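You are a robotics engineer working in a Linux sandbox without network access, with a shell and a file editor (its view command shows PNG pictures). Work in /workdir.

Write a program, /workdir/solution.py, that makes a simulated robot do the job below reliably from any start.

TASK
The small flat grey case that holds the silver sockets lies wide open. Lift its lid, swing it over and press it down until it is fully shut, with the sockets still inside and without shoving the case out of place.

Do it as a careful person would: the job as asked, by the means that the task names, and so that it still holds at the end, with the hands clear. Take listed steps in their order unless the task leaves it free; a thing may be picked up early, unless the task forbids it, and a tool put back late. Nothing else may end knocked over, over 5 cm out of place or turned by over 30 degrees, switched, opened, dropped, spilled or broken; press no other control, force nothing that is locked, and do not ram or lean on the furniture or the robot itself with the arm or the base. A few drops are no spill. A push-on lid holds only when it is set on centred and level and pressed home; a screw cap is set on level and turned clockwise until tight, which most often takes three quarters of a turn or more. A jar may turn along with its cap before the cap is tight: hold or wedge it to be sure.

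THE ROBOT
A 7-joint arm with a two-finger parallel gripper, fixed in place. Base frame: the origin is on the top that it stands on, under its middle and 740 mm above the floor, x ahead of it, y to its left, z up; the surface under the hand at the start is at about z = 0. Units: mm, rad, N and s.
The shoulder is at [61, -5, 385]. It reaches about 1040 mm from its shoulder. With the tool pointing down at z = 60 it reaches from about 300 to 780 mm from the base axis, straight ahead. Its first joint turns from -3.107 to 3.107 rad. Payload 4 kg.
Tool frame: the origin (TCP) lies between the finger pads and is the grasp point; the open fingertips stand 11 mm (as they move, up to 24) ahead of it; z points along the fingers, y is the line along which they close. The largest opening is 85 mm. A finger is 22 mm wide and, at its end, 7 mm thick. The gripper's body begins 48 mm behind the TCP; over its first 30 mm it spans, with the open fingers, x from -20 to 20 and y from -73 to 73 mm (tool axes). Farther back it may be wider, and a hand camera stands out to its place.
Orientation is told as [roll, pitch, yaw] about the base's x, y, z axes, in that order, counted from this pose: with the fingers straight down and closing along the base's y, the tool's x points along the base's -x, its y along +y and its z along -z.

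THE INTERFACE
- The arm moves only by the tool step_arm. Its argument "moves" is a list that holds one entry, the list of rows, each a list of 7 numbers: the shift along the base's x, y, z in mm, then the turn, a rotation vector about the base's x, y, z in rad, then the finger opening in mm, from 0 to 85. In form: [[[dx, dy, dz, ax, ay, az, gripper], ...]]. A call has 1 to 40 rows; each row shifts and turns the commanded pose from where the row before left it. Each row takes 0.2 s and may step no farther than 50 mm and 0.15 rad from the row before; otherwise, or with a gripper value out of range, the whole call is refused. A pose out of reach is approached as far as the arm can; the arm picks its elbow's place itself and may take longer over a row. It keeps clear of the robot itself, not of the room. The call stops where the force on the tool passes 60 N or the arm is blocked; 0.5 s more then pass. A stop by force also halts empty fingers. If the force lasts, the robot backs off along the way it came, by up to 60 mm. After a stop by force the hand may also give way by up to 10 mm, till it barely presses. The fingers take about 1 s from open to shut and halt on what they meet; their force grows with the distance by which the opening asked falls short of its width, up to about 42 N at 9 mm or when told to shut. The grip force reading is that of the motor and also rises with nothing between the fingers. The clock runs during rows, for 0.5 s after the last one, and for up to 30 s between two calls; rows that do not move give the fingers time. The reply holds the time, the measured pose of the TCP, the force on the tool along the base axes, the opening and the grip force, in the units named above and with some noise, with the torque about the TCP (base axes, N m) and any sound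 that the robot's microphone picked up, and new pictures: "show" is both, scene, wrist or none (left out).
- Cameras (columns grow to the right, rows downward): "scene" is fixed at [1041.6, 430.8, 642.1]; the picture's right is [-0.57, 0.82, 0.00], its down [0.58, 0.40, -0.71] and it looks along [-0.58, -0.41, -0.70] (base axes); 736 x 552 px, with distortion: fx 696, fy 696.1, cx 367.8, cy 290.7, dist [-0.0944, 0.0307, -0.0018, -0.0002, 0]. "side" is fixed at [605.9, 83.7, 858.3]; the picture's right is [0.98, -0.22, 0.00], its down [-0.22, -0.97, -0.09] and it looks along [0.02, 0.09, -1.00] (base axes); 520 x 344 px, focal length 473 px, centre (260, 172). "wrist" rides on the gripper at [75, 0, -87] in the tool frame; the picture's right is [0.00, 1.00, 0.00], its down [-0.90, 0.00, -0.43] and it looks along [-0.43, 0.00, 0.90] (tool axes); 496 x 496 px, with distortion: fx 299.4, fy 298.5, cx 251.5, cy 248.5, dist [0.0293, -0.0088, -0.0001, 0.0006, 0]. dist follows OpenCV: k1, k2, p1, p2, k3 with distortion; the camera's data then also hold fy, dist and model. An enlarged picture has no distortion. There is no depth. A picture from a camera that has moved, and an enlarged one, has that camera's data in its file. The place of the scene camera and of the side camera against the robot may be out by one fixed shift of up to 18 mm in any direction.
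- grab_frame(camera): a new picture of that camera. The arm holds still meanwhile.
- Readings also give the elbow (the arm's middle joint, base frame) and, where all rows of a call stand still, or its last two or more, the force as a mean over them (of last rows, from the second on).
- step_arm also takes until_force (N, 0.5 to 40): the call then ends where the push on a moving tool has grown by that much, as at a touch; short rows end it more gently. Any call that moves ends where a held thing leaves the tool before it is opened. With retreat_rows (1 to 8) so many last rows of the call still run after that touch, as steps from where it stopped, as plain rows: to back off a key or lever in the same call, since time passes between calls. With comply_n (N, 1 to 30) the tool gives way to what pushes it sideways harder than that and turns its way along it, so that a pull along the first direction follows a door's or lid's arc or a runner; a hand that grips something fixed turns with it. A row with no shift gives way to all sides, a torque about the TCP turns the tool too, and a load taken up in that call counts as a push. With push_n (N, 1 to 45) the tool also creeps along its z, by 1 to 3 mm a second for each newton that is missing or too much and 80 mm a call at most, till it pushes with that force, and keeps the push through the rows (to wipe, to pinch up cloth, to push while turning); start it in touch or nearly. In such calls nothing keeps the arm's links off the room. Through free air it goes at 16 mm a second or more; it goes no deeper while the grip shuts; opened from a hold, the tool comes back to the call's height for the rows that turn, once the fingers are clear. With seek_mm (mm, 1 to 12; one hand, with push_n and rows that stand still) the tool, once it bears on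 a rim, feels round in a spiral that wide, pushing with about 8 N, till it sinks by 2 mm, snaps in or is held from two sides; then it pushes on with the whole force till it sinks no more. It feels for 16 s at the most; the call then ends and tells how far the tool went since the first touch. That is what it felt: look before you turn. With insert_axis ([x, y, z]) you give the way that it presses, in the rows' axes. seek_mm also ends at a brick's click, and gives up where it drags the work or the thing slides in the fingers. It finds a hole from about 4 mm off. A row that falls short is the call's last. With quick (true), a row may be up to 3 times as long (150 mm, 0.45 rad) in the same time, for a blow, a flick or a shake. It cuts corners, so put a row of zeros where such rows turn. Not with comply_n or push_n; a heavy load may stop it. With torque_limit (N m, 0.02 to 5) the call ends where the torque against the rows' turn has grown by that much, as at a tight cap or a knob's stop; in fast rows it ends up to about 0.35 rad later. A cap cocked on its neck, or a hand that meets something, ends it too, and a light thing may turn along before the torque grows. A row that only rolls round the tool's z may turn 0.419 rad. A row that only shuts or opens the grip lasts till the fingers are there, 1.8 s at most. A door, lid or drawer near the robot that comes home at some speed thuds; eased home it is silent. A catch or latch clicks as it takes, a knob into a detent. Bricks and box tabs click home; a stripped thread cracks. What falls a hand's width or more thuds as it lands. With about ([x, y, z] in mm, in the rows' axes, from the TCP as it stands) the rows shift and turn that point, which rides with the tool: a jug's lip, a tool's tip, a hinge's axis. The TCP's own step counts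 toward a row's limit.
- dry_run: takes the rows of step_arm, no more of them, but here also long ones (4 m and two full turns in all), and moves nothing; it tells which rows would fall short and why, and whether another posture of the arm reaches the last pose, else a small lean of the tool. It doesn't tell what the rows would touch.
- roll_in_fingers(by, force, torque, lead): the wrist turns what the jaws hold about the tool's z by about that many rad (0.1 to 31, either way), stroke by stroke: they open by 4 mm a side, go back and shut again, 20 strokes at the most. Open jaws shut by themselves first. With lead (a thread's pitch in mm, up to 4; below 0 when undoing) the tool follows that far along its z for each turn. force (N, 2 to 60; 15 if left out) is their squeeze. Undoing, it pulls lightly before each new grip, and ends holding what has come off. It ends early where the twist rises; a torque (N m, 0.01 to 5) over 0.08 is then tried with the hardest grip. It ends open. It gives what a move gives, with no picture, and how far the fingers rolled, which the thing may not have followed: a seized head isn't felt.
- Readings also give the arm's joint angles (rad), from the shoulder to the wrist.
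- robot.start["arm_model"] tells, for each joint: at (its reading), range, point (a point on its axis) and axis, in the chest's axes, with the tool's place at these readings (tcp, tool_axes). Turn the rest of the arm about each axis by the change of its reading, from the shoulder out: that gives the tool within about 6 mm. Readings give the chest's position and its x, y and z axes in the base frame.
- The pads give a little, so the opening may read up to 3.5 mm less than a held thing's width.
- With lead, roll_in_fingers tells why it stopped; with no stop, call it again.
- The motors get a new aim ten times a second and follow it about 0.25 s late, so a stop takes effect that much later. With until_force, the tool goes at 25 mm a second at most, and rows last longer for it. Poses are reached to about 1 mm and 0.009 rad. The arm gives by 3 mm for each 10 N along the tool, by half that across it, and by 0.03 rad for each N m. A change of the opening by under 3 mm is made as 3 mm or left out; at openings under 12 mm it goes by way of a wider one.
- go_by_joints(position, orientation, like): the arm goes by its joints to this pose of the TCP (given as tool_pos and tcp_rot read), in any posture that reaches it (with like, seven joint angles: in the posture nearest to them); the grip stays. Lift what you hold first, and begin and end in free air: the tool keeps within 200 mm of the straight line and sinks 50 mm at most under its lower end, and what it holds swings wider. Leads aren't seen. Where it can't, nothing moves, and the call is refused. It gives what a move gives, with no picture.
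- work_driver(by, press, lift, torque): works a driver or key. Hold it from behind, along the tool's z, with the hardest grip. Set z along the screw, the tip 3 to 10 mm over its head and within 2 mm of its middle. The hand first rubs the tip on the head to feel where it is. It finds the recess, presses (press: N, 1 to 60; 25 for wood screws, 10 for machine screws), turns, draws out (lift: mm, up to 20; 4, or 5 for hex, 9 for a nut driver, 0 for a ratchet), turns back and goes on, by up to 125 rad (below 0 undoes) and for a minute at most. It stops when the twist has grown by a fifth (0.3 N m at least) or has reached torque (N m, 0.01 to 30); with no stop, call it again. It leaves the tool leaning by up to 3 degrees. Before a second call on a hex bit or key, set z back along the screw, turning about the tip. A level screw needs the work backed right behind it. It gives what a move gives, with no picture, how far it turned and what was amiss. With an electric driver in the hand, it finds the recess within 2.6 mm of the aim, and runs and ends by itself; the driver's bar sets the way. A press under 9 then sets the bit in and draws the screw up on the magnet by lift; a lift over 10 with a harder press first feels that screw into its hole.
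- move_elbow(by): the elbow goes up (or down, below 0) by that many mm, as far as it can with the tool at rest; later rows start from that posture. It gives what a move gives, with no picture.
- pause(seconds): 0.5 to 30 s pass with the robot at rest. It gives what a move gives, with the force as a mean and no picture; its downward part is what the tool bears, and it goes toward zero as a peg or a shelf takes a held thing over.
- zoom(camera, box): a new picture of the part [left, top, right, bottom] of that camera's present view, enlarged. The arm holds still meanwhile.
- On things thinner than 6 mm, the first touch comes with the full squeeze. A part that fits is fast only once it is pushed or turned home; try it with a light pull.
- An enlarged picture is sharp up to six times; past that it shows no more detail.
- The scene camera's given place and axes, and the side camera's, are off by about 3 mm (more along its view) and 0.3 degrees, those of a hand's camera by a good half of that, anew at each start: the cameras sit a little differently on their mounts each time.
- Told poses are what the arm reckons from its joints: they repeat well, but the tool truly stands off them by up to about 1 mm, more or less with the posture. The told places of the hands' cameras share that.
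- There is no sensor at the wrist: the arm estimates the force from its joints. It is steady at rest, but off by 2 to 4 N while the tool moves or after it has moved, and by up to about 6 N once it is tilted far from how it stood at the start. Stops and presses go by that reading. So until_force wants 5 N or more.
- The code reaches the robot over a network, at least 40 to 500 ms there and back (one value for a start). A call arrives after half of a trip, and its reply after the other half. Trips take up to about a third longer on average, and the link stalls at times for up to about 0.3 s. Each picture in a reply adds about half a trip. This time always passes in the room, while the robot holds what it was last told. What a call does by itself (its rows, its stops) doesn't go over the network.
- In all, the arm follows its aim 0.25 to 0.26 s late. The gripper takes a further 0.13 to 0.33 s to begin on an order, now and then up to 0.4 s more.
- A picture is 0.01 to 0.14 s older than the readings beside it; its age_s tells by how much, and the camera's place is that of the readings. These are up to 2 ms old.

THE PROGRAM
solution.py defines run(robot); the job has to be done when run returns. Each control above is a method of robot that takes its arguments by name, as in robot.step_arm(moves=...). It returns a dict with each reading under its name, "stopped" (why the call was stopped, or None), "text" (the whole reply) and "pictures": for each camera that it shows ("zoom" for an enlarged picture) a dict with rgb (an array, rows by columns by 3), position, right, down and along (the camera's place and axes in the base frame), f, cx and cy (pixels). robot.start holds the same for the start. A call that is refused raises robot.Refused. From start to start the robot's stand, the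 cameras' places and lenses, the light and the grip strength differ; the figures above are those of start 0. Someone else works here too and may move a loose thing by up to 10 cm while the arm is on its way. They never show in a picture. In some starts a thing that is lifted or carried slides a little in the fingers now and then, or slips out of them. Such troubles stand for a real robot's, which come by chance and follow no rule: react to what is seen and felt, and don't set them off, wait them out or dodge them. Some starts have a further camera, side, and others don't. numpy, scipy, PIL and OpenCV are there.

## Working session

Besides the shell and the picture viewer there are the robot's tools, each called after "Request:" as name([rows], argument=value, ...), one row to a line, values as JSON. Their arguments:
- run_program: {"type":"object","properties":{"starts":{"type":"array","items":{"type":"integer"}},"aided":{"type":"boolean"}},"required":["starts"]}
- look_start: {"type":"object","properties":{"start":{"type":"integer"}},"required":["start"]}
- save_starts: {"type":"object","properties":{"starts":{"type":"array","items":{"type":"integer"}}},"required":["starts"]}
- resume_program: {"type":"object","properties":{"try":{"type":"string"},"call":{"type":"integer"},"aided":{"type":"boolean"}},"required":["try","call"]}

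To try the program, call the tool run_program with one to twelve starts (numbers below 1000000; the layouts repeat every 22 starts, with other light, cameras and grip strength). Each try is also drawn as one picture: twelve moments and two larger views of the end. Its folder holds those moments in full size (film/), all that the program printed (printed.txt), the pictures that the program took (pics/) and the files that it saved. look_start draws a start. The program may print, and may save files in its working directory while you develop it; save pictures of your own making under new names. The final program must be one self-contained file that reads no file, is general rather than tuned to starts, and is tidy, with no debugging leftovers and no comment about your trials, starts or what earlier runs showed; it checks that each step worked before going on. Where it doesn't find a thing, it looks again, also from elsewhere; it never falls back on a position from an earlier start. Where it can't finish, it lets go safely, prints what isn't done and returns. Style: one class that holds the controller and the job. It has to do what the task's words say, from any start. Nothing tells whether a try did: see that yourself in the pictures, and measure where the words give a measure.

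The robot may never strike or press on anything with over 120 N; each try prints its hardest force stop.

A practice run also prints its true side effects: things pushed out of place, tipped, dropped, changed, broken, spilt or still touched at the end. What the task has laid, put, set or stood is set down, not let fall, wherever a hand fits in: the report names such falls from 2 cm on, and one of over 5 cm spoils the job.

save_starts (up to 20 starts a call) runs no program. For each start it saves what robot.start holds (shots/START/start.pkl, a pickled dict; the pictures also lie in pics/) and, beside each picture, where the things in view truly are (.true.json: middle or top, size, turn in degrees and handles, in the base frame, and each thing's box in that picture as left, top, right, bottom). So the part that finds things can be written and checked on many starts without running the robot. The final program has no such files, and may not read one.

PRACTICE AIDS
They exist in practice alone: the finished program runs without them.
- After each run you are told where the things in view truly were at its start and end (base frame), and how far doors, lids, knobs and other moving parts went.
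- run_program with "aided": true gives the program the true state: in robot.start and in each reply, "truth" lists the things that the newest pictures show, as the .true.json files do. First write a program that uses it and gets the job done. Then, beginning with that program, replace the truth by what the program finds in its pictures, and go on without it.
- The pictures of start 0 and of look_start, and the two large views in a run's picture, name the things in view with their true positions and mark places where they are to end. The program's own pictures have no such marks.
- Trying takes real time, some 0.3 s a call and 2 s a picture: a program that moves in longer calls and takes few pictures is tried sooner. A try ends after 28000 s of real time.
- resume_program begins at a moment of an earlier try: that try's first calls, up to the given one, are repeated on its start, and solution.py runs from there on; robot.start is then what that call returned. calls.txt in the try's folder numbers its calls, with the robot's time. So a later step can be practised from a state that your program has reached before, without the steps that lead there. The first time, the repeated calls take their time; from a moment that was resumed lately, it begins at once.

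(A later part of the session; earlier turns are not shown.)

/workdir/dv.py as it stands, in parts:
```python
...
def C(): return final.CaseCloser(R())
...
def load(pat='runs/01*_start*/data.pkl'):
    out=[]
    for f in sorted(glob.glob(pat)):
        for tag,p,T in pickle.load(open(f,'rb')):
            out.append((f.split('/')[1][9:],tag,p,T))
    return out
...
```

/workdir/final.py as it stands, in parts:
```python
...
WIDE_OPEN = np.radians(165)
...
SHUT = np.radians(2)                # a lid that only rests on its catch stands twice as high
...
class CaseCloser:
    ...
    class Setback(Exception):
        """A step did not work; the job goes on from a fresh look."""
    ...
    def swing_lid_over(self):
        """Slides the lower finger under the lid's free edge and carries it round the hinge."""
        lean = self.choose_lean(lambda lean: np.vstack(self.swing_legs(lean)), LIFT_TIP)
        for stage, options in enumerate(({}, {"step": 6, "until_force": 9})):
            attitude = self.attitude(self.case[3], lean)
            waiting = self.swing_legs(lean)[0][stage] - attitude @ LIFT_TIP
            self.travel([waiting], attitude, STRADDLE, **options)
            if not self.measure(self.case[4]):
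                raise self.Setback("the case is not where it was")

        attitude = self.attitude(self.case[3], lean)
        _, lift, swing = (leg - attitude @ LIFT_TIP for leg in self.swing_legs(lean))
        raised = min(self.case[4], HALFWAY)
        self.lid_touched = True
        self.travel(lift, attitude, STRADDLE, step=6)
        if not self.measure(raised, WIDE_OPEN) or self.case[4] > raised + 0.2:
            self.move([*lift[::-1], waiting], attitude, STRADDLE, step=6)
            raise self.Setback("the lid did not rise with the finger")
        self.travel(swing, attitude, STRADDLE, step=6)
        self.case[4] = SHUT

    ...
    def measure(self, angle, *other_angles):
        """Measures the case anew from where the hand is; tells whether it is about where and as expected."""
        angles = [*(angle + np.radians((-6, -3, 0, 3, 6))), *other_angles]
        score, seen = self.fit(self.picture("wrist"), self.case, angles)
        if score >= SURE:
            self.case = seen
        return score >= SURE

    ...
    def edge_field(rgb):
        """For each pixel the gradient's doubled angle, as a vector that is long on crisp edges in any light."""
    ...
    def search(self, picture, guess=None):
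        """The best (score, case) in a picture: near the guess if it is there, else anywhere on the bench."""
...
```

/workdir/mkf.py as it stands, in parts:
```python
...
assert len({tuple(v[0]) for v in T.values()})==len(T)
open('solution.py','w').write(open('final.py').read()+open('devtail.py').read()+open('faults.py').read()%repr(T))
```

```bash
cd /workdir && python3 - <<'EOF'
s = open('final.py').read()
def rep(a, b):
    global s
    assert s.count(a) == 1, a
    s = s.replace(a, b)
rep('''            if not self.measure(self.case[4]):
                raise self.Setback("the case is not where it was")''','''            if not self.measure(WIDE_OPEN, self.case[4]):
                raise self.Setback("the case is not where it was")''')
rep('''        if not self.measure(self.case[4]):
            raise self.Setback("the lid is not seen lying over the tray")''','''        if not self.measure(SHUT, self.case[4]):
            raise self.Setback("the lid is not seen lying over the tray")''')
open('final.py','w').write(s)
EOF
cat > ev5.py <<'EOF'
from dv import *
import sys
D=load(); tag=sys.argv[1]; rnd=np.random.default_rng(1); out=[]
for s,t,p,T in D:
    if t!=tag: continue
    c=C(); c.lid_touched=tag!='survey'; a=rnd.uniform(0,6.28); r=rnd.uniform(30,100)
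    c.case=T+(r*np.cos(a),r*np.sin(a),0,rnd.normal(0,0.3),0); p['edges']=c.edge_field(p['rgb'])
    sc,k=c.search(p,c.case); e=k-T; out.append('%.2f(%.0f,%.0f,%.0f)'%(sc,np.hypot(*e[:2]),*np.degrees(e[3:])))
print(tag,*out)
EOF
export OMP_NUM_THREADS=1 OPENBLAS_NUM_THREADS=1; (python3 ev5.py survey > o/1.txt & python3 ev5.py shutsurvey > o/2.txt; wait); cat o/1.txt o/2.txt; sed -n 1,215p final.py
```

```text
survey 0.56(1,0,2) 0.55(1,0,-7) 0.56(4,0,-6) 0.56(2,-0,3) 0.55(8,-0,-2) 0.56(2,0,3) 0.57(7,-1,-4) 0.53(4,0,-6) 0.56(4,-0,5) 0.54(1,-0,-6) 0.55(1,0,3) 0.57(1,0,2)
shutsurvey 0.52(3,-1,1) 0.52(6,1,-2) 0.54(5,-0,1) 0.53(3,-1,1) 0.51(2,-0,-0) 0.53(2,-0,0) 0.53(3,-1,0) 0.49(4,-1,-0) 0.50(9,-1,13) 0.52(1,-1,1) 0.52(5,-0,-1) 0.54(2,-0,1)
"""Shut the open socket case: find it, lift its lid on one finger, swing it over and press it home.

The case is found by fitting an edge model of it to the pictures. A "case" is the array
[x, y, z, yaw, angle]: a point on the hinge axis in line with the catch, the heading from the hinge
to the front of the tray, and the lid's angle (0 is shut). Points of the case are given as
(along that heading, along the hinge, up) from that point, with the lid shut. Units: mm, rad, N.
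"""
from itertools import product

import cv2
import numpy as np
from scipy.spatial.transform import Rotation

# The shape of the case. A profile lists the (height, inset) of a shell's outline, from its rim on.
HINGE_HEIGHT = 12.0
OUTLINE = np.array([(4, -34.3), (3.7, -18), (3.2, 21), (3.3, 60), (3.6, 69.5), (7.5, 70.6), (15.6, 67.1),
                    (37, 61), (63.7, 53.8), (74.7, 49.6), (80.2, 41.4), (83.3, 29.8), (81.6, 1), (80.4, -28.5),
                    (77.3, -43.6), (72.3, -47.6), (53, -45.2), (14.5, -40.8), (6, -38.6)])
MIDDLE, HALF_SIZE = np.array((41.0, 8.0)), np.array((40.0, 54.0))
TRAY_PROFILE = ((-0.6, 2.4), (-9.8, 0.4), (-11, 2.6), (-12, 5.5))
LID_PROFILE = ((0.6, 1.4), (3.6, 0), (11, 1.7), (13.8, 6.9), (14.6, 24.5))
WALL = 2.0
CORE = ((7, 16), (7, 24), (7, 32))  # rings that run over the lid's plain face, or over the tray's sockets
TAB = np.array([(18.4, 73.2, -1.7), (16.7, 89, -1.7), (53.5, 82, -1.7), (54.6, 63.6, -1.7)])
TAB_SLOT = np.array([(21.2, 78.8, -1.7), (22.3, 83.4, -1.7), (50.5, 78.7, -1.7), (50, 73.3, -1.7),
                     (21.2, 78.8, -1.7)])
KNUCKLES, KNUCKLE_RADIUS = ((-27.1, -12.8), (29, 44.6)), 1.2
LID_EDGE = (80.0, 8.0, 12.5)        # the middle of the lid's free edge, on its outer face
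PRESS_POINT = (68.0, 2.0, 13.0)     # on the outer face, just behind the catch

# Lid angles.
WIDE_OPEN = np.radians(165)
HALFWAY = np.radians(125)           # the lid is checked here, while it still lies on the finger
SWUNG_OVER = np.radians(45)
PRESSABLE = np.radians(55)
SHUT = np.radians(2)                # a lid that only rests on its catch stands twice as high
PART_WAY = np.radians(np.arange(10, 160, 5))

# Seeing.
BENCH = ((200, 1080), (-520, 720))  # the ranges of x and y that are searched
DEPTH_ERRORS = (-4, 0, 4, 8)        # how far a camera may stand from its told place, along its view
LIKELY, SURE = 0.30, 0.46           # scores of a fit: worth a closer look, and fit to act on

# The hand. Points are in the tool frame; -y is the lower side of the leaning hand.
UP = np.array((0.0, 0.0, 1.0))
TOOL_DOWN = np.diag((-1.0, 1.0, -1.0))
CAMERA = np.array((75.0, 0.0, -87.0))
CLEAR_SIGHT = np.array((-0.17, 0.0, 0.985))     # a line of sight that passes beside the fingers
OPEN, STRADDLE, CLOSED = 85.0, 70.0, 0.0
LIFT_TIP = np.array((0.0, -STRADDLE / 2, 15.5))  # the end of the lower finger's pad
PRESS_TIP = np.array((0.0, -7.0, 24.0))          # the lowest edge of the closed fingers
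LEANS = np.radians((52, 45, 38, 60, 30))         # from the vertical, the preferred one first
FINGER_UNDER_LID = 14.0
ATTEMPTS = 6


class CaseCloser:
    """Finds the socket case and shuts it."""

    class Setback(Exception):
        """A step did not work; the job goes on from a fresh look."""

    def __init__(self, robot):
        self.robot = robot
        self.case = None
        self.opening = OPEN
        self.lid_touched = False
        self.presses = 0
        self.take_pose(robot.start)

    # ---------------------------------------------------------------- the job

    def run(self):
        trouble = None
        for _ in range(ATTEMPTS):
            try:
                self.locate()
                if self.case[4] > PRESSABLE:
                    self.swing_lid_over()
                self.press_lid_home()
            except (self.Setback, self.robot.Refused) as problem:
                trouble = problem
                print(f"Setback: {problem}.")
                self.withdraw()
            else:
                self.withdraw()
                print("Done: the socket case is shut and the hand is clear.")
                return
        print(f"Not done: the socket case is not known to be shut ({trouble}).")

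    def locate(self):
        """Finds the case and measures it from above with the hand's camera."""
        for guess in self.places_to_look():
            for distance in (340.0, 250.0, 250.0):
                self.go_above(guess, distance)
                score, seen = self.search(self.picture("wrist"), guess)
                if score >= SURE and np.linalg.norm(seen[:2] - guess[:2]) < 40:
                    self.case = seen
                    return
                if score < LIKELY:
                    break
                guess = seen
        raise self.Setback("the case is not to be seen")

    def places_to_look(self):
        """Where the case was last seen, then where any camera suggests, then all along the bench."""
        if self.case is not None:
            yield self.case
        sightings = [self.search(self.picture(camera)) for camera in self.robot.start["pictures"]]
        for score, seen in sorted(sightings, key=lambda sighting: -sighting[0]):
            if score >= LIKELY:
                yield seen
        for bearing in (0.0, 0.45, -0.45, 0.9, -0.9):
            yield np.array((680 * np.cos(bearing), 680 * np.sin(bearing), HINGE_HEIGHT, bearing, WIDE_OPEN))

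    def swing_lid_over(self):
        """Slides the lower finger under the lid's free edge and carries it round the hinge."""
        lean = self.choose_lean(lambda lean: np.vstack(self.swing_legs(lean)), LIFT_TIP)
        for stage, options in enumerate(({}, {"step": 6, "until_force": 9})):
            attitude = self.attitude(self.case[3], lean)
            waiting = self.swing_legs(lean)[0][stage] - attitude @ LIFT_TIP
            self.travel([waiting], attitude, STRADDLE, **options)
            if not self.measure(WIDE_OPEN, self.case[4]):
                raise self.Setback("the case is not where it was")

        attitude = self.attitude(self.case[3], lean)
        _, lift, swing = (leg - attitude @ LIFT_TIP for leg in self.swing_legs(lean))
        raised = min(self.case[4], HALFWAY)
        self.lid_touched = True
        self.travel(lift, attitude, STRADDLE, step=6)
        if not self.measure(raised, WIDE_OPEN) or self.case[4] > raised + 0.2:
            self.move([*lift[::-1], waiting], attitude, STRADDLE, step=6)
            raise self.Setback("the lid did not rise with the finger")
        self.travel(swing, attitude, STRADDLE, step=6)
        self.case[4] = SHUT

    def swing_legs(self, lean):
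        """The fingertip's way in three legs: down beside the lid, under it and up, and on over."""
        def carrying(angle):
            # The pad bears the lid's edge until it lies flat on the lid; from then on the tip pushes.
            inward = -self.lid_axes(min(angle, np.pi / 2 + lean))[0]
            return self.lid_point(LID_EDGE, angle) + FINGER_UNDER_LID * inward

        def arc(first, last):
            return [carrying(a) for a in np.linspace(first, last, 2 + int((first - last) / 0.07))]

        start = min(self.case[4], WIDE_OPEN)
        raised = min(start, HALFWAY)
        ahead = self.lid_axes(0.0)[0]
        under = carrying(start) + 5.0 * self.lid_axes(start)[1] - 2.0 * ahead
        under[2] = max(under[2], 3.5 + 7.0 * np.sin(lean))
        ready = under - 32.0 * ahead
        return (np.array([ready + 60.0 * UP, ready]), np.array([under, *arc(start, raised)]),
                np.array(arc(raised, SWUNG_OVER)[1:]))

    def press_lid_home(self):
        """Presses the lid behind its catch with the closed fingers, lets go and sees that it stays down."""
        lean = self.choose_lean(lambda _: self.press_way(0.0), PRESS_TIP)
        attitude = self.attitude(self.case[3], lean)
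        viewpoint = self.viewpoint(self.lid_point((*MIDDLE, 0.0), 0.0), attitude, 215.0)
        self.travel([viewpoint], attitude, CLOSED)
        if not self.measure(SHUT, self.case[4]):
            raise self.Setback("the lid is not seen lying over the tray")

        force = min(15.0 + 6.0 * self.presses, 30.0)
        way = self.press_way(depth=0.6 * force) - attitude @ PRESS_TIP
        self.travel(way[:1], attitude, CLOSED, step=20)
        self.presses += 1
        heard = self.move(way[1:], attitude, CLOSED, step=1.5, until_force=force)["heard"]
        self.move([self.position + 25.0 * UP], attitude, CLOSED, step=6)
        self.travel([viewpoint], attitude, CLOSED)
        if not self.measure(SHUT) or self.case[4] > SHUT:
            raise self.Setback("the lid is not seen to stay down")
        if "click" not in heard and self.presses == 1:
            raise self.Setback("the catch was not heard to take, so the lid gets a firmer press")
        print(f"The lid stays down, at {abs(np.degrees(self.case[4])):.1f} degrees.")

    def press_way(self, depth):
        """The fingertips' way from over the lid round the hinge, and on below the shut lid's top."""
        angle = max(self.case[4], 0.0)
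        over = self.lid_point(PRESS_POINT, angle) + 10.0 * self.lid_axes(angle)[1]
        arc = [self.lid_point(PRESS_POINT, a) for a in np.linspace(angle, 0.0, 2 + int(angle / 0.1))]
        return np.array([over, *arc, arc[-1] - depth * UP])

    def measure(self, angle, *other_angles):
        """Measures the case anew from where the hand is; tells whether it is about where and as expected."""
        angles = [*(angle + np.radians((-6, -3, 0, 3, 6))), *other_angles]
        score, seen = self.fit(self.picture("wrist"), self.case, angles)
        if score >= SURE:
            self.case = seen
        return score >= SURE

    def withdraw(self):
        """Lifts the hand straight up, well clear of everything on the bench, and opens it."""
        try:
            if self.position[2] < 170.0:
                self.move([np.array((*self.position[:2], 190.0))], self.axes, self.opening, step=20)
            self.move([self.position], self.axes, OPEN)
        except self.robot.Refused as problem:
            print(f"The hand could not be withdrawn: {problem}.")

    # ---------------------------------------------------------------- the arm

    def take_pose(self, reply):
        """Takes the measured pose as the commanded one."""
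        self.position = np.array(reply["tool_pos"], float)
        self.axes = self.measured_axes(reply)

    @staticmethod
    def measured_axes(reply):
        return Rotation.from_euler("xyz", reply["tcp_rot"]).as_matrix() @ TOOL_DOWN

    @staticmethod
    def attitude(heading, lean):
        """Tool axes with the fingers leaning toward the heading, one over the other."""
```

```bash
cd /workdir && cp final.py solution.py && wc -l solution.py && cat solution.py
```

```text
495 solution.py
"""Shut the open socket case: find it, lift its lid on one finger, swing it over and press it home.

The case is found by fitting an edge model of it to the pictures. A "case" is the array
[x, y, z, yaw, angle]: a point on the hinge axis in line with the catch, the heading from the hinge
to the front of the tray, and the lid's angle (0 is shut). Points of the case are given as
(along that heading, along the hinge, up) from that point, with the lid shut. Units: mm, rad, N.
"""
from itertools import product

import cv2
import numpy as np
from scipy.spatial.transform import Rotation

# The shape of the case. A profile lists the (height, inset) of a shell's outline, from its rim on.
HINGE_HEIGHT = 12.0
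OUTLINE = np.array([(4, -34.3), (3.7, -18), (3.2, 21), (3.3, 60), (3.6, 69.5), (7.5, 70.6), (15.6, 67.1),
                    (37, 61), (63.7, 53.8), (74.7, 49.6), (80.2, 41.4), (83.3, 29.8), (81.6, 1), (80.4, -28.5),
                    (77.3, -43.6), (72.3, -47.6), (53, -45.2), (14.5, -40.8), (6, -38.6)])
MIDDLE, HALF_SIZE = np.array((41.0, 8.0)), np.array((40.0, 54.0))
TRAY_PROFILE = ((-0.6, 2.4), (-9.8, 0.4), (-11, 2.6), (-12, 5.5))
LID_PROFILE = ((0.6, 1.4), (3.6, 0), (11, 1.7), (13.8, 6.9), (14.6, 24.5))
WALL = 2.0
CORE = ((7, 16), (7, 24), (7, 32))  # rings that run over the lid's plain face, or over the tray's sockets
TAB = np.array([(18.4, 73.2, -1.7), (16.7, 89, -1.7), (53.5, 82, -1.7), (54.6, 63.6, -1.7)])
TAB_SLOT = np.array([(21.2, 78.8, -1.7), (22.3, 83.4, -1.7), (50.5, 78.7, -1.7), (50, 73.3, -1.7),
                     (21.2, 78.8, -1.7)])
KNUCKLES, KNUCKLE_RADIUS = ((-27.1, -12.8), (29, 44.6)), 1.2
LID_EDGE = (80.0, 8.0, 12.5)        # the middle of the lid's free edge, on its outer face
PRESS_POINT = (68.0, 2.0, 13.0)     # on the outer face, just behind the catch

# Lid angles.
WIDE_OPEN = np.radians(165)
HALFWAY = np.radians(125)           # the lid is checked here, while it still lies on the finger
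SWUNG_OVER = np.radians(45)
PRESSABLE = np.radians(55)
SHUT = np.radians(2)                # a lid that only rests on its catch stands twice as high
PART_WAY = np.radians(np.arange(10, 160, 5))

# Seeing.
BENCH = ((200, 1080), (-520, 720))  # the ranges of x and y that are searched
DEPTH_ERRORS = (-4, 0, 4, 8)        # how far a camera may stand from its told place, along its view
LIKELY, SURE = 0.30, 0.46           # scores of a fit: worth a closer look, and fit to act on

# The hand. Points are in the tool frame; -y is the lower side of the leaning hand.
UP = np.array((0.0, 0.0, 1.0))
TOOL_DOWN = np.diag((-1.0, 1.0, -1.0))
CAMERA = np.array((75.0, 0.0, -87.0))
CLEAR_SIGHT = np.array((-0.17, 0.0, 0.985))     # a line of sight that passes beside the fingers
OPEN, STRADDLE, CLOSED = 85.0, 70.0, 0.0
LIFT_TIP = np.array((0.0, -STRADDLE / 2, 15.5))  # the end of the lower finger's pad
PRESS_TIP = np.array((0.0, -7.0, 24.0))          # the lowest edge of the closed fingers
LEANS = np.radians((52, 45, 38, 60, 30))         # from the vertical, the preferred one first
FINGER_UNDER_LID = 14.0
ATTEMPTS = 6


class CaseCloser:
    """Finds the socket case and shuts it."""

    class Setback(Exception):
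        """A step did not work; the job goes on from a fresh look."""

    def __init__(self, robot):
        self.robot = robot
        self.case = None
        self.opening = OPEN
        self.lid_touched = False
        self.presses = 0
        self.take_pose(robot.start)

    # ---------------------------------------------------------------- the job

    def run(self):
        trouble = None
        for _ in range(ATTEMPTS):
            try:
                self.locate()
                if self.case[4] > PRESSABLE:
                    self.swing_lid_over()
                self.press_lid_home()
            except (self.Setback, self.robot.Refused) as problem:
                trouble = problem
                print(f"Setback: {problem}.")
                self.withdraw()
            else:
                self.withdraw()
                print("Done: the socket case is shut and the hand is clear.")
                return
        print(f"Not done: the socket case is not known to be shut ({trouble}).")

    def locate(self):
        """Finds the case and measures it from above with the hand's camera."""
        for guess in self.places_to_look():
            for distance in (340.0, 250.0, 250.0):
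                self.go_above(guess, distance)
                score, seen = self.search(self.picture("wrist"), guess)
                if score >= SURE and np.linalg.norm(seen[:2] - guess[:2]) < 40:
                    self.case = seen
                    return
                if score < LIKELY:
                    break
                guess = seen
        raise self.Setback("the case is not to be seen")

    def places_to_look(self):
        """Where the case was last seen, then where any camera suggests, then all along the bench."""
        if self.case is not None:
            yield self.case
        sightings = [self.search(self.picture(camera)) for camera in self.robot.start["pictures"]]
        for score, seen in sorted(sightings, key=lambda sighting: -sighting[0]):
            if score >= LIKELY:
                yield seen
        for bearing in (0.0, 0.45, -0.45, 0.9, -0.9):
            yield np.array((680 * np.cos(bearing), 680 * np.sin(bearing), HINGE_HEIGHT, bearing, WIDE_OPEN))

    def swing_lid_over(self):
        """Slides the lower finger under the lid's free edge and carries it round the hinge."""
        lean = self.choose_lean(lambda lean: np.vstack(self.swing_legs(lean)), LIFT_TIP)
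        for stage, options in enumerate(({}, {"step": 6, "until_force": 9})):
            attitude = self.attitude(self.case[3], lean)
            waiting = self.swing_legs(lean)[0][stage] - attitude @ LIFT_TIP
            self.travel([waiting], attitude, STRADDLE, **options)
            if not self.measure(WIDE_OPEN, self.case[4]):
                raise self.Setback("the case is not where it was")

        attitude = self.attitude(self.case[3], lean)
        _, lift, swing = (leg - attitude @ LIFT_TIP for leg in self.swing_legs(lean))
        raised = min(self.case[4], HALFWAY)
        self.lid_touched = True
        self.travel(lift, attitude, STRADDLE, step=6)
        if not self.measure(raised, WIDE_OPEN) or self.case[4] > raised + 0.2:
            self.move([*lift[::-1], waiting], attitude, STRADDLE, step=6)
            raise self.Setback("the lid did not rise with the finger")
        self.travel(swing, attitude, STRADDLE, step=6)
        self.case[4] = SHUT

    def swing_legs(self, lean):
        """The fingertip's way in three legs: down beside the lid, under it and up, and on over."""
        def carrying(angle):
            # The pad bears the lid's edge until it lies flat on the lid; from then on the tip pushes.
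            inward = -self.lid_axes(min(angle, np.pi / 2 + lean))[0]
            return self.lid_point(LID_EDGE, angle) + FINGER_UNDER_LID * inward

        def arc(first, last):
            return [carrying(a) for a in np.linspace(first, last, 2 + int((first - last) / 0.07))]

        start = min(self.case[4], WIDE_OPEN)
        raised = min(start, HALFWAY)
        ahead = self.lid_axes(0.0)[0]
        under = carrying(start) + 5.0 * self.lid_axes(start)[1] - 2.0 * ahead
        under[2] = max(under[2], 3.5 + 7.0 * np.sin(lean))
        ready = under - 32.0 * ahead
        return (np.array([ready + 60.0 * UP, ready]), np.array([under, *arc(start, raised)]),
                np.array(arc(raised, SWUNG_OVER)[1:]))

    def press_lid_home(self):
        """Presses the lid behind its catch with the closed fingers, lets go and sees that it stays down."""
        lean = self.choose_lean(lambda _: self.press_way(0.0), PRESS_TIP)
        attitude = self.attitude(self.case[3], lean)
        viewpoint = self.viewpoint(self.lid_point((*MIDDLE, 0.0), 0.0), attitude, 215.0)
        self.travel([viewpoint], attitude, CLOSED)
        if not self.measure(SHUT, self.case[4]):
            raise self.Setback("the lid is not seen lying over the tray")

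        force = min(15.0 + 6.0 * self.presses, 30.0)
        way = self.press_way(depth=0.6 * force) - attitude @ PRESS_TIP
        self.travel(way[:1], attitude, CLOSED, step=20)
        self.presses += 1
        heard = self.move(way[1:], attitude, CLOSED, step=1.5, until_force=force)["heard"]
        self.move([self.position + 25.0 * UP], attitude, CLOSED, step=6)
        self.travel([viewpoint], attitude, CLOSED)
        if not self.measure(SHUT) or self.case[4] > SHUT:
            raise self.Setback("the lid is not seen to stay down")
        if "click" not in heard and self.presses == 1:
            raise self.Setback("the catch was not heard to take, so the lid gets a firmer press")
        print(f"The lid stays down, at {abs(np.degrees(self.case[4])):.1f} degrees.")

    def press_way(self, depth):
        """The fingertips' way from over the lid round the hinge, and on below the shut lid's top."""
        angle = max(self.case[4], 0.0)
        over = self.lid_point(PRESS_POINT, angle) + 10.0 * self.lid_axes(angle)[1]
        arc = [self.lid_point(PRESS_POINT, a) for a in np.linspace(angle, 0.0, 2 + int(angle / 0.1))]
        return np.array([over, *arc, arc[-1] - depth * UP])

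    def measure(self, angle, *other_angles):
        """Measures the case anew from where the hand is; tells whether it is about where and as expected."""
        angles = [*(angle + np.radians((-6, -3, 0, 3, 6))), *other_angles]
        score, seen = self.fit(self.picture("wrist"), self.case, angles)
        if score >= SURE:
            self.case = seen
        return score >= SURE

    def withdraw(self):
        """Lifts the hand straight up, well clear of everything on the bench, and opens it."""
        try:
            if self.position[2] < 170.0:
                self.move([np.array((*self.position[:2], 190.0))], self.axes, self.opening, step=20)
            self.move([self.position], self.axes, OPEN)
        except self.robot.Refused as problem:
            print(f"The hand could not be withdrawn: {problem}.")

    # ---------------------------------------------------------------- the arm

    def take_pose(self, reply):
        """Takes the measured pose as the commanded one."""
        self.position = np.array(reply["tool_pos"], float)
        self.axes = self.measured_axes(reply)

    @staticmethod
    def measured_axes(reply):
        return Rotation.from_euler("xyz", reply["tcp_rot"]).as_matrix() @ TOOL_DOWN

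    @staticmethod
    def attitude(heading, lean):
        """Tool axes with the fingers leaning toward the heading, one over the other."""
        ahead = np.array((np.cos(heading), np.sin(heading), 0.0))
        y, z = np.cos(lean) * ahead + np.sin(lean) * UP, np.sin(lean) * ahead - np.cos(lean) * UP
        return np.column_stack((np.cross(y, z), y, z))

    @staticmethod
    def viewpoint(target, attitude, distance):
        """The tool position from which the hand's camera has a clear sight of the target."""
        return target - attitude @ (distance * CLEAR_SIGHT + CAMERA)

    def rows(self, way, attitude, opening, step):
        """Rows from the commanded pose through the points of the way; the turn is made on the first leg."""
        rows, at = [], self.position
        turn = Rotation.from_matrix(attitude @ self.axes.T).as_rotvec()
        for point in way:
            count = int(max(np.linalg.norm(point - at) / step, np.linalg.norm(turn) / 0.1)) + 1
            rows += [[*map(float, np.r_[point - at, turn] / count), opening]] * count
            at, turn = point, np.zeros(3)
        return rows

    def move(self, way, attitude, opening, step=30.0, **options):
        """Runs the way; the reply's "heard" holds all the sounds along it."""
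        rows, heard = self.rows(way, attitude, opening, step), ""
        self.opening = opening
        for first in range(0, len(rows), 40):
            reply = self.robot.step_arm(moves=[rows[first:first + 40]], **options)
            heard += str(reply.get("heard") or "")
            if reply["stopped"]:
                self.take_pose(reply)
                break
        else:
            self.position, self.axes = np.array(way[-1]), attitude
        return {**reply, "heard": heard}

    def travel(self, way, attitude, opening, **options):
        """Runs a way on which nothing should hold the hand back, and sees that it got there."""
        for leg in (way, way[-1:]):
            reply = self.move(leg, attitude, opening, **options)
            if reply["stopped"]:
                raise self.Setback(f"the arm was stopped ({reply['stopped']})")
            askew = Rotation.from_matrix(self.measured_axes(reply) @ attitude.T).magnitude()
            if np.linalg.norm(reply["tool_pos"] - way[-1]) < 3.0 and askew < 0.04:
                return
            self.take_pose(self.robot.pause(seconds=0.5))
        raise self.Setback("the hand did not get to its place")

    def go_above(self, case, distance):
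        """Brings the hand's camera over that place, with the arm's elbow up."""
        bearing, reach = np.arctan2(case[1], case[0]), np.hypot(*case[:2])
        attitude = self.attitude(bearing, np.interp(reach, (450, 650, 900, 1050), (0, 0.44, 0.44, 0.7)))
        position = self.viewpoint(np.r_[case[:2], HINGE_HEIGHT], attitude, distance)
        try:
            self.take_pose(self.robot.go_by_joints(
                position=position.tolist(),
                orientation=Rotation.from_matrix(attitude @ TOOL_DOWN.T).as_euler("xyz").tolist(),
                like=[float(bearing), 0.6, 0.0, 1.8, 0.0, 0.4, 1.57]))
        except self.robot.Refused:
            self.take_pose(self.move([position], attitude, OPEN))

    def choose_lean(self, way_for, tip):
        """The first lean of the hand with which that point of the fingers can follow its whole way."""
        for lean in LEANS:
            attitude = self.attitude(self.case[3], lean)
            rows = self.rows(way_for(lean) - attitude @ tip, attitude, self.opening, step=1000.0)
            turning = len(rows) - len(way_for(lean)) + 1
            rows[:turning] = [[*(turning * part for part in rows[0][:6]), self.opening]]
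            if not self.robot.dry_run(moves=[rows]).get("would fall short"):
                return lean
        raise self.Setback("the lid is out of the arm's reach")

    # ---------------------------------------------------------------- the case's geometry

    @staticmethod
    def place(case, points, on_lid):
        """Points of the case in the base frame, for one case or a stack of them."""
        x, y, z, yaw, angle = (np.asarray(case)[..., k, None] for k in range(5))
        a, b, h = np.asarray(points, float).T
        cos, sin = np.where(on_lid, np.cos(angle), 1.0), np.where(on_lid, np.sin(angle), 0.0)
        a, h = a * cos - h * sin, a * sin + h * cos
        return np.stack((x + a * np.cos(yaw) - b * np.sin(yaw), y + a * np.sin(yaw) + b * np.cos(yaw), z + h), -1)

    def lid_point(self, point, angle):
        """Where a point of the lid is when the lid stands at that angle."""
        return self.place((*self.case[:2], HINGE_HEIGHT, self.case[3], angle), [point], True)[0]

    def lid_axes(self, angle):
        """The directions from the hinge to the lid's free edge, and out of its outer face."""
        return self.place((0, 0, 0, self.case[3], angle), [(1, 0, 0), (0, 0, 1)], True)

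    @staticmethod
    def ring(height, inset):
        flat = MIDDLE + (OUTLINE - MIDDLE) * (1 - inset / HALF_SIZE)
        return np.column_stack((flat, np.full(len(flat), height)))

    @staticmethod
    def dashes(line, spacing):
        """Evenly spaced dashes along a line, each as its two ends."""
        length = np.r_[0, np.cumsum(np.linalg.norm(np.diff(line, axis=0), axis=1))]
        at = np.arange(spacing / 2, length[-1] - 1, spacing)
        return np.array([[np.interp(at + end, length, c) for c in line.T] for end in (0, 1)]).transpose(2, 0, 1)

    def silhouette(self, picture, case, solid, on_lid):
        """A convex part's outline, as a line on the case and as a polygon in the picture."""
        pixels = self.project(picture, self.place(case, solid, on_lid))
        hull = cv2.convexHull(pixels, returnPoints=False).ravel()
        return solid[np.r_[hull, hull[0]]], pixels[hull]

    def visible_edges(self, picture, case, spacing):
        """Dashes along the edges that this camera would see, and which of them are on the lid."""
        eye = np.asarray(picture["position"]) - case[:3]
        eye_angle = np.arctan2(eye[2], eye[:2] @ (np.cos(case[3]), np.sin(case[3])))
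        lines, covers = [(TAB, False), (TAB_SLOT, False)], {}
        for on_lid, profile in ((False, TRAY_PROFILE), (True, LID_PROFILE)):
            shell = np.vstack([self.ring(*level) for level in profile])
            outline, covers[on_lid] = self.silhouette(picture, case, shell, on_lid)
            lines.append((outline, on_lid))
            if eye_angle < case[4]:
                rim = self.ring(profile[0][0], WALL)
                lines.append((np.vstack((rim, rim[:1])), on_lid))
        lid_in_front = bool(eye_angle > case[4] / 2)
        parts = []
        for line, on_lid in lines:
            dashes = self.dashes(line, spacing)
            if on_lid != lid_in_front:
                pixels = self.project(picture, self.place(case, dashes[:, 0], on_lid))
                dashes = dashes[[cv2.pointPolygonTest(covers[lid_in_front], tuple(p), False) < 0 for p in pixels]]
            parts.append((dashes, on_lid))
        circle = KNUCKLE_RADIUS * np.exp(2j * np.pi * np.arange(12) / 12)
        for ends in KNUCKLES:
            barrel = np.array([(c.real, end, c.imag) for c in circle for end in ends])
            parts.append((self.dashes(self.silhouette(picture, case, barrel, False)[0], spacing / 2), False))
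        return (np.concatenate([dashes for dashes, _ in parts]),
                np.concatenate([np.full(len(dashes), on_lid) for dashes, on_lid in parts]))

    # ---------------------------------------------------------------- seeing

    def picture(self, camera):
        picture = self.robot.grab_frame(camera=camera)["pictures"][camera]
        return {**picture, "edges": self.edge_field(picture["rgb"])}

    @staticmethod
    def project(picture, points):
        ray = points - np.asarray(picture["position"])
        depth = np.maximum(ray @ picture["along"], 1.0)
        x, y = (np.clip(ray @ picture[axis] / depth, -1.5, 1.5) for axis in ("right", "down"))
        if picture.get("dist") is not None:
            k1, k2, p1, p2, k3 = picture["dist"]
            r2 = x * x + y * y
            gain = 1 + r2 * (k1 + r2 * (k2 + r2 * k3))
            x, y = (x * gain + 2 * p1 * x * y + p2 * (r2 + 2 * x * x),
                    y * gain + 2 * p2 * x * y + p1 * (r2 + 2 * y * y))
        fx, fy = picture["f"], picture.get("fy", picture["f"])
        return np.stack((fx * x + picture["cx"], fy * y + picture["cy"]), -1).astype(np.float32)

    @staticmethod
    def edge_field(rgb):
        """For each pixel the gradient's doubled angle, as a vector that is long on crisp edges in any light."""
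        image = cv2.GaussianBlur(np.log(rgb.astype(np.float32) + 20), (0, 0), 0.8)
        gx, gy = cv2.Sobel(image, -1, 1, 0) / 8, cv2.Sobel(image, -1, 0, 1) / 8
        xx, yy, xy = (gx * gx).mean(2), (gy * gy).mean(2), (gx * gy).mean(2)
        norm = xx + yy + cv2.GaussianBlur(xx + yy, (0, 0), 4.0) + 0.015 ** 2
        field = np.dstack((xx - yy, 2 * xy)) / norm[..., None]
        return 2.0 * field - 1.4 * cv2.GaussianBlur(field, (0, 0), 4.0)

    @staticmethod
    def edge_code(direction):
        """What the edge field holds on an edge that runs in that direction."""
        doubled = 2 * np.arctan2(direction[:, 1], direction[:, 0])
        return -np.column_stack((np.cos(doubled), np.sin(doubled))).astype(np.float32)

    def edges_at(self, picture, cases, points, on_lid):
        pixels = self.project(picture, self.place(cases, points, on_lid))
        return cv2.remap(picture["edges"], pixels, None, cv2.INTER_LINEAR)

    def support(self, picture, cases, spacing=4.0):
        """How well the picture's edges follow the model's, for each of a stack of cases that lie close together."""
        typical = cases.mean(0)
        dashes, on_lid = self.visible_edges(picture, typical, spacing)
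        first, second = (self.project(picture, self.place(typical, dashes[:, end], on_lid)) for end in (0, 1))
        matches = (self.edges_at(picture, cases, dashes[:, 0], on_lid) * self.edge_code(second - first)).sum(2)
        return np.tanh(2.0 * matches).mean(1)

    def scored(self, picture, case):
        """Gives (score, case): the support, less what is amiss with the textures.

        The lid's face is plain. The glinting sockets show if the lid is open, and only then.
        """
        core = np.vstack([self.ring(*level) for level in CORE])
        lid, tray = (np.linalg.norm(self.edges_at(picture, case[None], core, on_lid), axis=2).mean()
                     for on_lid in (True, False))
        amiss = 0.25 * lid + max(0.45 - tray if case[4] > np.pi / 2 else 1.5 * (tray - 0.3), 0.0)
        return float(self.support(picture, case[None])[0] - amiss), case

    def polish(self, picture, case):
        """Climbs to the nearest best fit; gives (score, case)."""
        random = np.random.default_rng(0)
        sight = self.sight(picture, case)
        spread = np.diag(np.square((0.8, 0.8, 0.8, 0.02, 0.02))) + np.outer(2.5 * sight, 2.5 * sight)
        for _ in range(10):
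            tries = random.multivariate_normal(case, spread, 100)
            best = tries[np.argsort(-self.support(picture, tries))[:12]]
            spread = (best - case).T @ (best - case) / len(best) + 0.15 * spread
            case = best.mean(0)
        return self.scored(picture, case)

    def fit(self, picture, guess, angles, shift=20.0, turns=(-0.035, 0.0, 0.035)):
        """The best (score, case) within that shift of the guess, over these lid angles and turns."""
        steps = np.arange(-shift, shift + 0.5)
        grid = np.array([(x, y, 0, 0, 0) for x, y in product(steps, steps)])
        seeds = []
        for angle, turn, depth in product(angles, turns, DEPTH_ERRORS):
            cases = grid + (*guess[:2], HINGE_HEIGHT, guess[3] + turn, angle) + depth * self.sight(picture, guess)
            seeds.append(self.scored(picture, cases[self.support(picture, cases, 6.0).argmax()]))
        seeds.sort(key=lambda seed: -seed[0])
        return max((self.polish(picture, case) for _, case in seeds[:10]), key=lambda fit: fit[0])

    @staticmethod
    def sight(picture, case):
        """The change of a case that takes it 1 mm farther from the camera."""
        ray = case[:3] - picture["position"]
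        return np.r_[ray / np.linalg.norm(ray), 0.0, 0.0]

    def search(self, picture, guess=None):
        """The best (score, case) in a picture: near the guess if it is there, else anywhere on the bench."""
        def best():
            return max(fits, key=lambda fit: fit[0])

        at_rest = (WIDE_OPEN, SHUT) if self.lid_touched else (WIDE_OPEN,)
        fits = [] if guess is None else [self.fit(picture, guess, at_rest)]
        for angle in at_rest:
            if not fits or best()[0] < SURE:
                fits += [self.fit(picture, rough, [angle], 4.0) for rough in self.scan(picture, angle)]
        if self.lid_touched and best()[0] < SURE:
            fits.append(self.fit(picture, self.case, PART_WAY, turns=(0.0,)))
        return best()

    def scan(self, picture, angle, count=4):
        """The likeliest rough poses on the whole bench of a case with its lid at that angle.

        The picture is laid flat at several heights; each dash of the model votes in the layer of its own height.
        """
        cell, layer_height, margin = 4.0, 8.0, 36
        xs, ys = (np.arange(low, high, cell / 2) for low, high in BENCH)
        ground = np.stack(np.meshgrid(xs, ys), -1)
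        rows, columns = ground[::2, ::2].shape[:2]
        layers = {}

        def layer(level):
            if level not in layers:
                pixels = self.project(picture, np.dstack((ground, np.full(ground.shape[:2], level * layer_height))))
                flat = cv2.remap(picture["rgb"], pixels, None, cv2.INTER_LINEAR, borderMode=cv2.BORDER_REPLICATE)
                in_view = ((pixels > 0) & (pixels < picture["rgb"].shape[1::-1])).all(2)
                field = cv2.GaussianBlur(self.edge_field(flat) * in_view[..., None], (0, 0), 0.8)[::2, ::2]
                layers[level] = np.pad(field.transpose(2, 0, 1), ((0, 0), (margin, margin), (margin, margin)))
            return layers[level]

        eye, sight = np.asarray(picture["position"]), np.asarray(picture["along"])
        centre = eye + sight * (HINGE_HEIGHT - eye[2]) / min(sight[2], -0.3)
        best, best_yaw = np.zeros((rows, columns)), np.zeros((rows, columns))
        for yaw in np.radians(np.arange(-180, 180, 5)):
            case = np.array((*centre[:2], HINGE_HEIGHT, yaw, angle))
            dashes, on_lid = self.visible_edges(picture, case, 9.0)
            first, second = (self.place(case, dashes[:, end], on_lid) for end in (0, 1))
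            second = eye + (second - eye) * ((first[:, 2] - eye[2]) / (second[:, 2] - eye[2]))[:, None]
            cells = np.rint((first - centre)[:, :2] / cell).astype(int) + margin
            votes = np.zeros((rows, columns), np.float32)
            for (i, j), height, code in zip(cells, first[:, 2], self.edge_code(second - first) / len(first)):
                field = layer(round(height / layer_height))[:, j:j + rows, i:i + columns]
                votes += code[0] * field[0] + code[1] * field[1]
            best_yaw[votes > best] = yaw
            best = np.maximum(best, votes)
        poses = []
        for _ in range(count):
            j, i = np.unravel_index(best.argmax(), best.shape)
            poses.append(np.array((xs[2 * i], ys[2 * j], HINGE_HEIGHT, best_yaw[j, i], angle)))
            best[max(j - 2, 0):j + 3, max(i - 2, 0):i + 3] = 0
        return poses


def run(robot):
    CaseCloser(robot).run()
```

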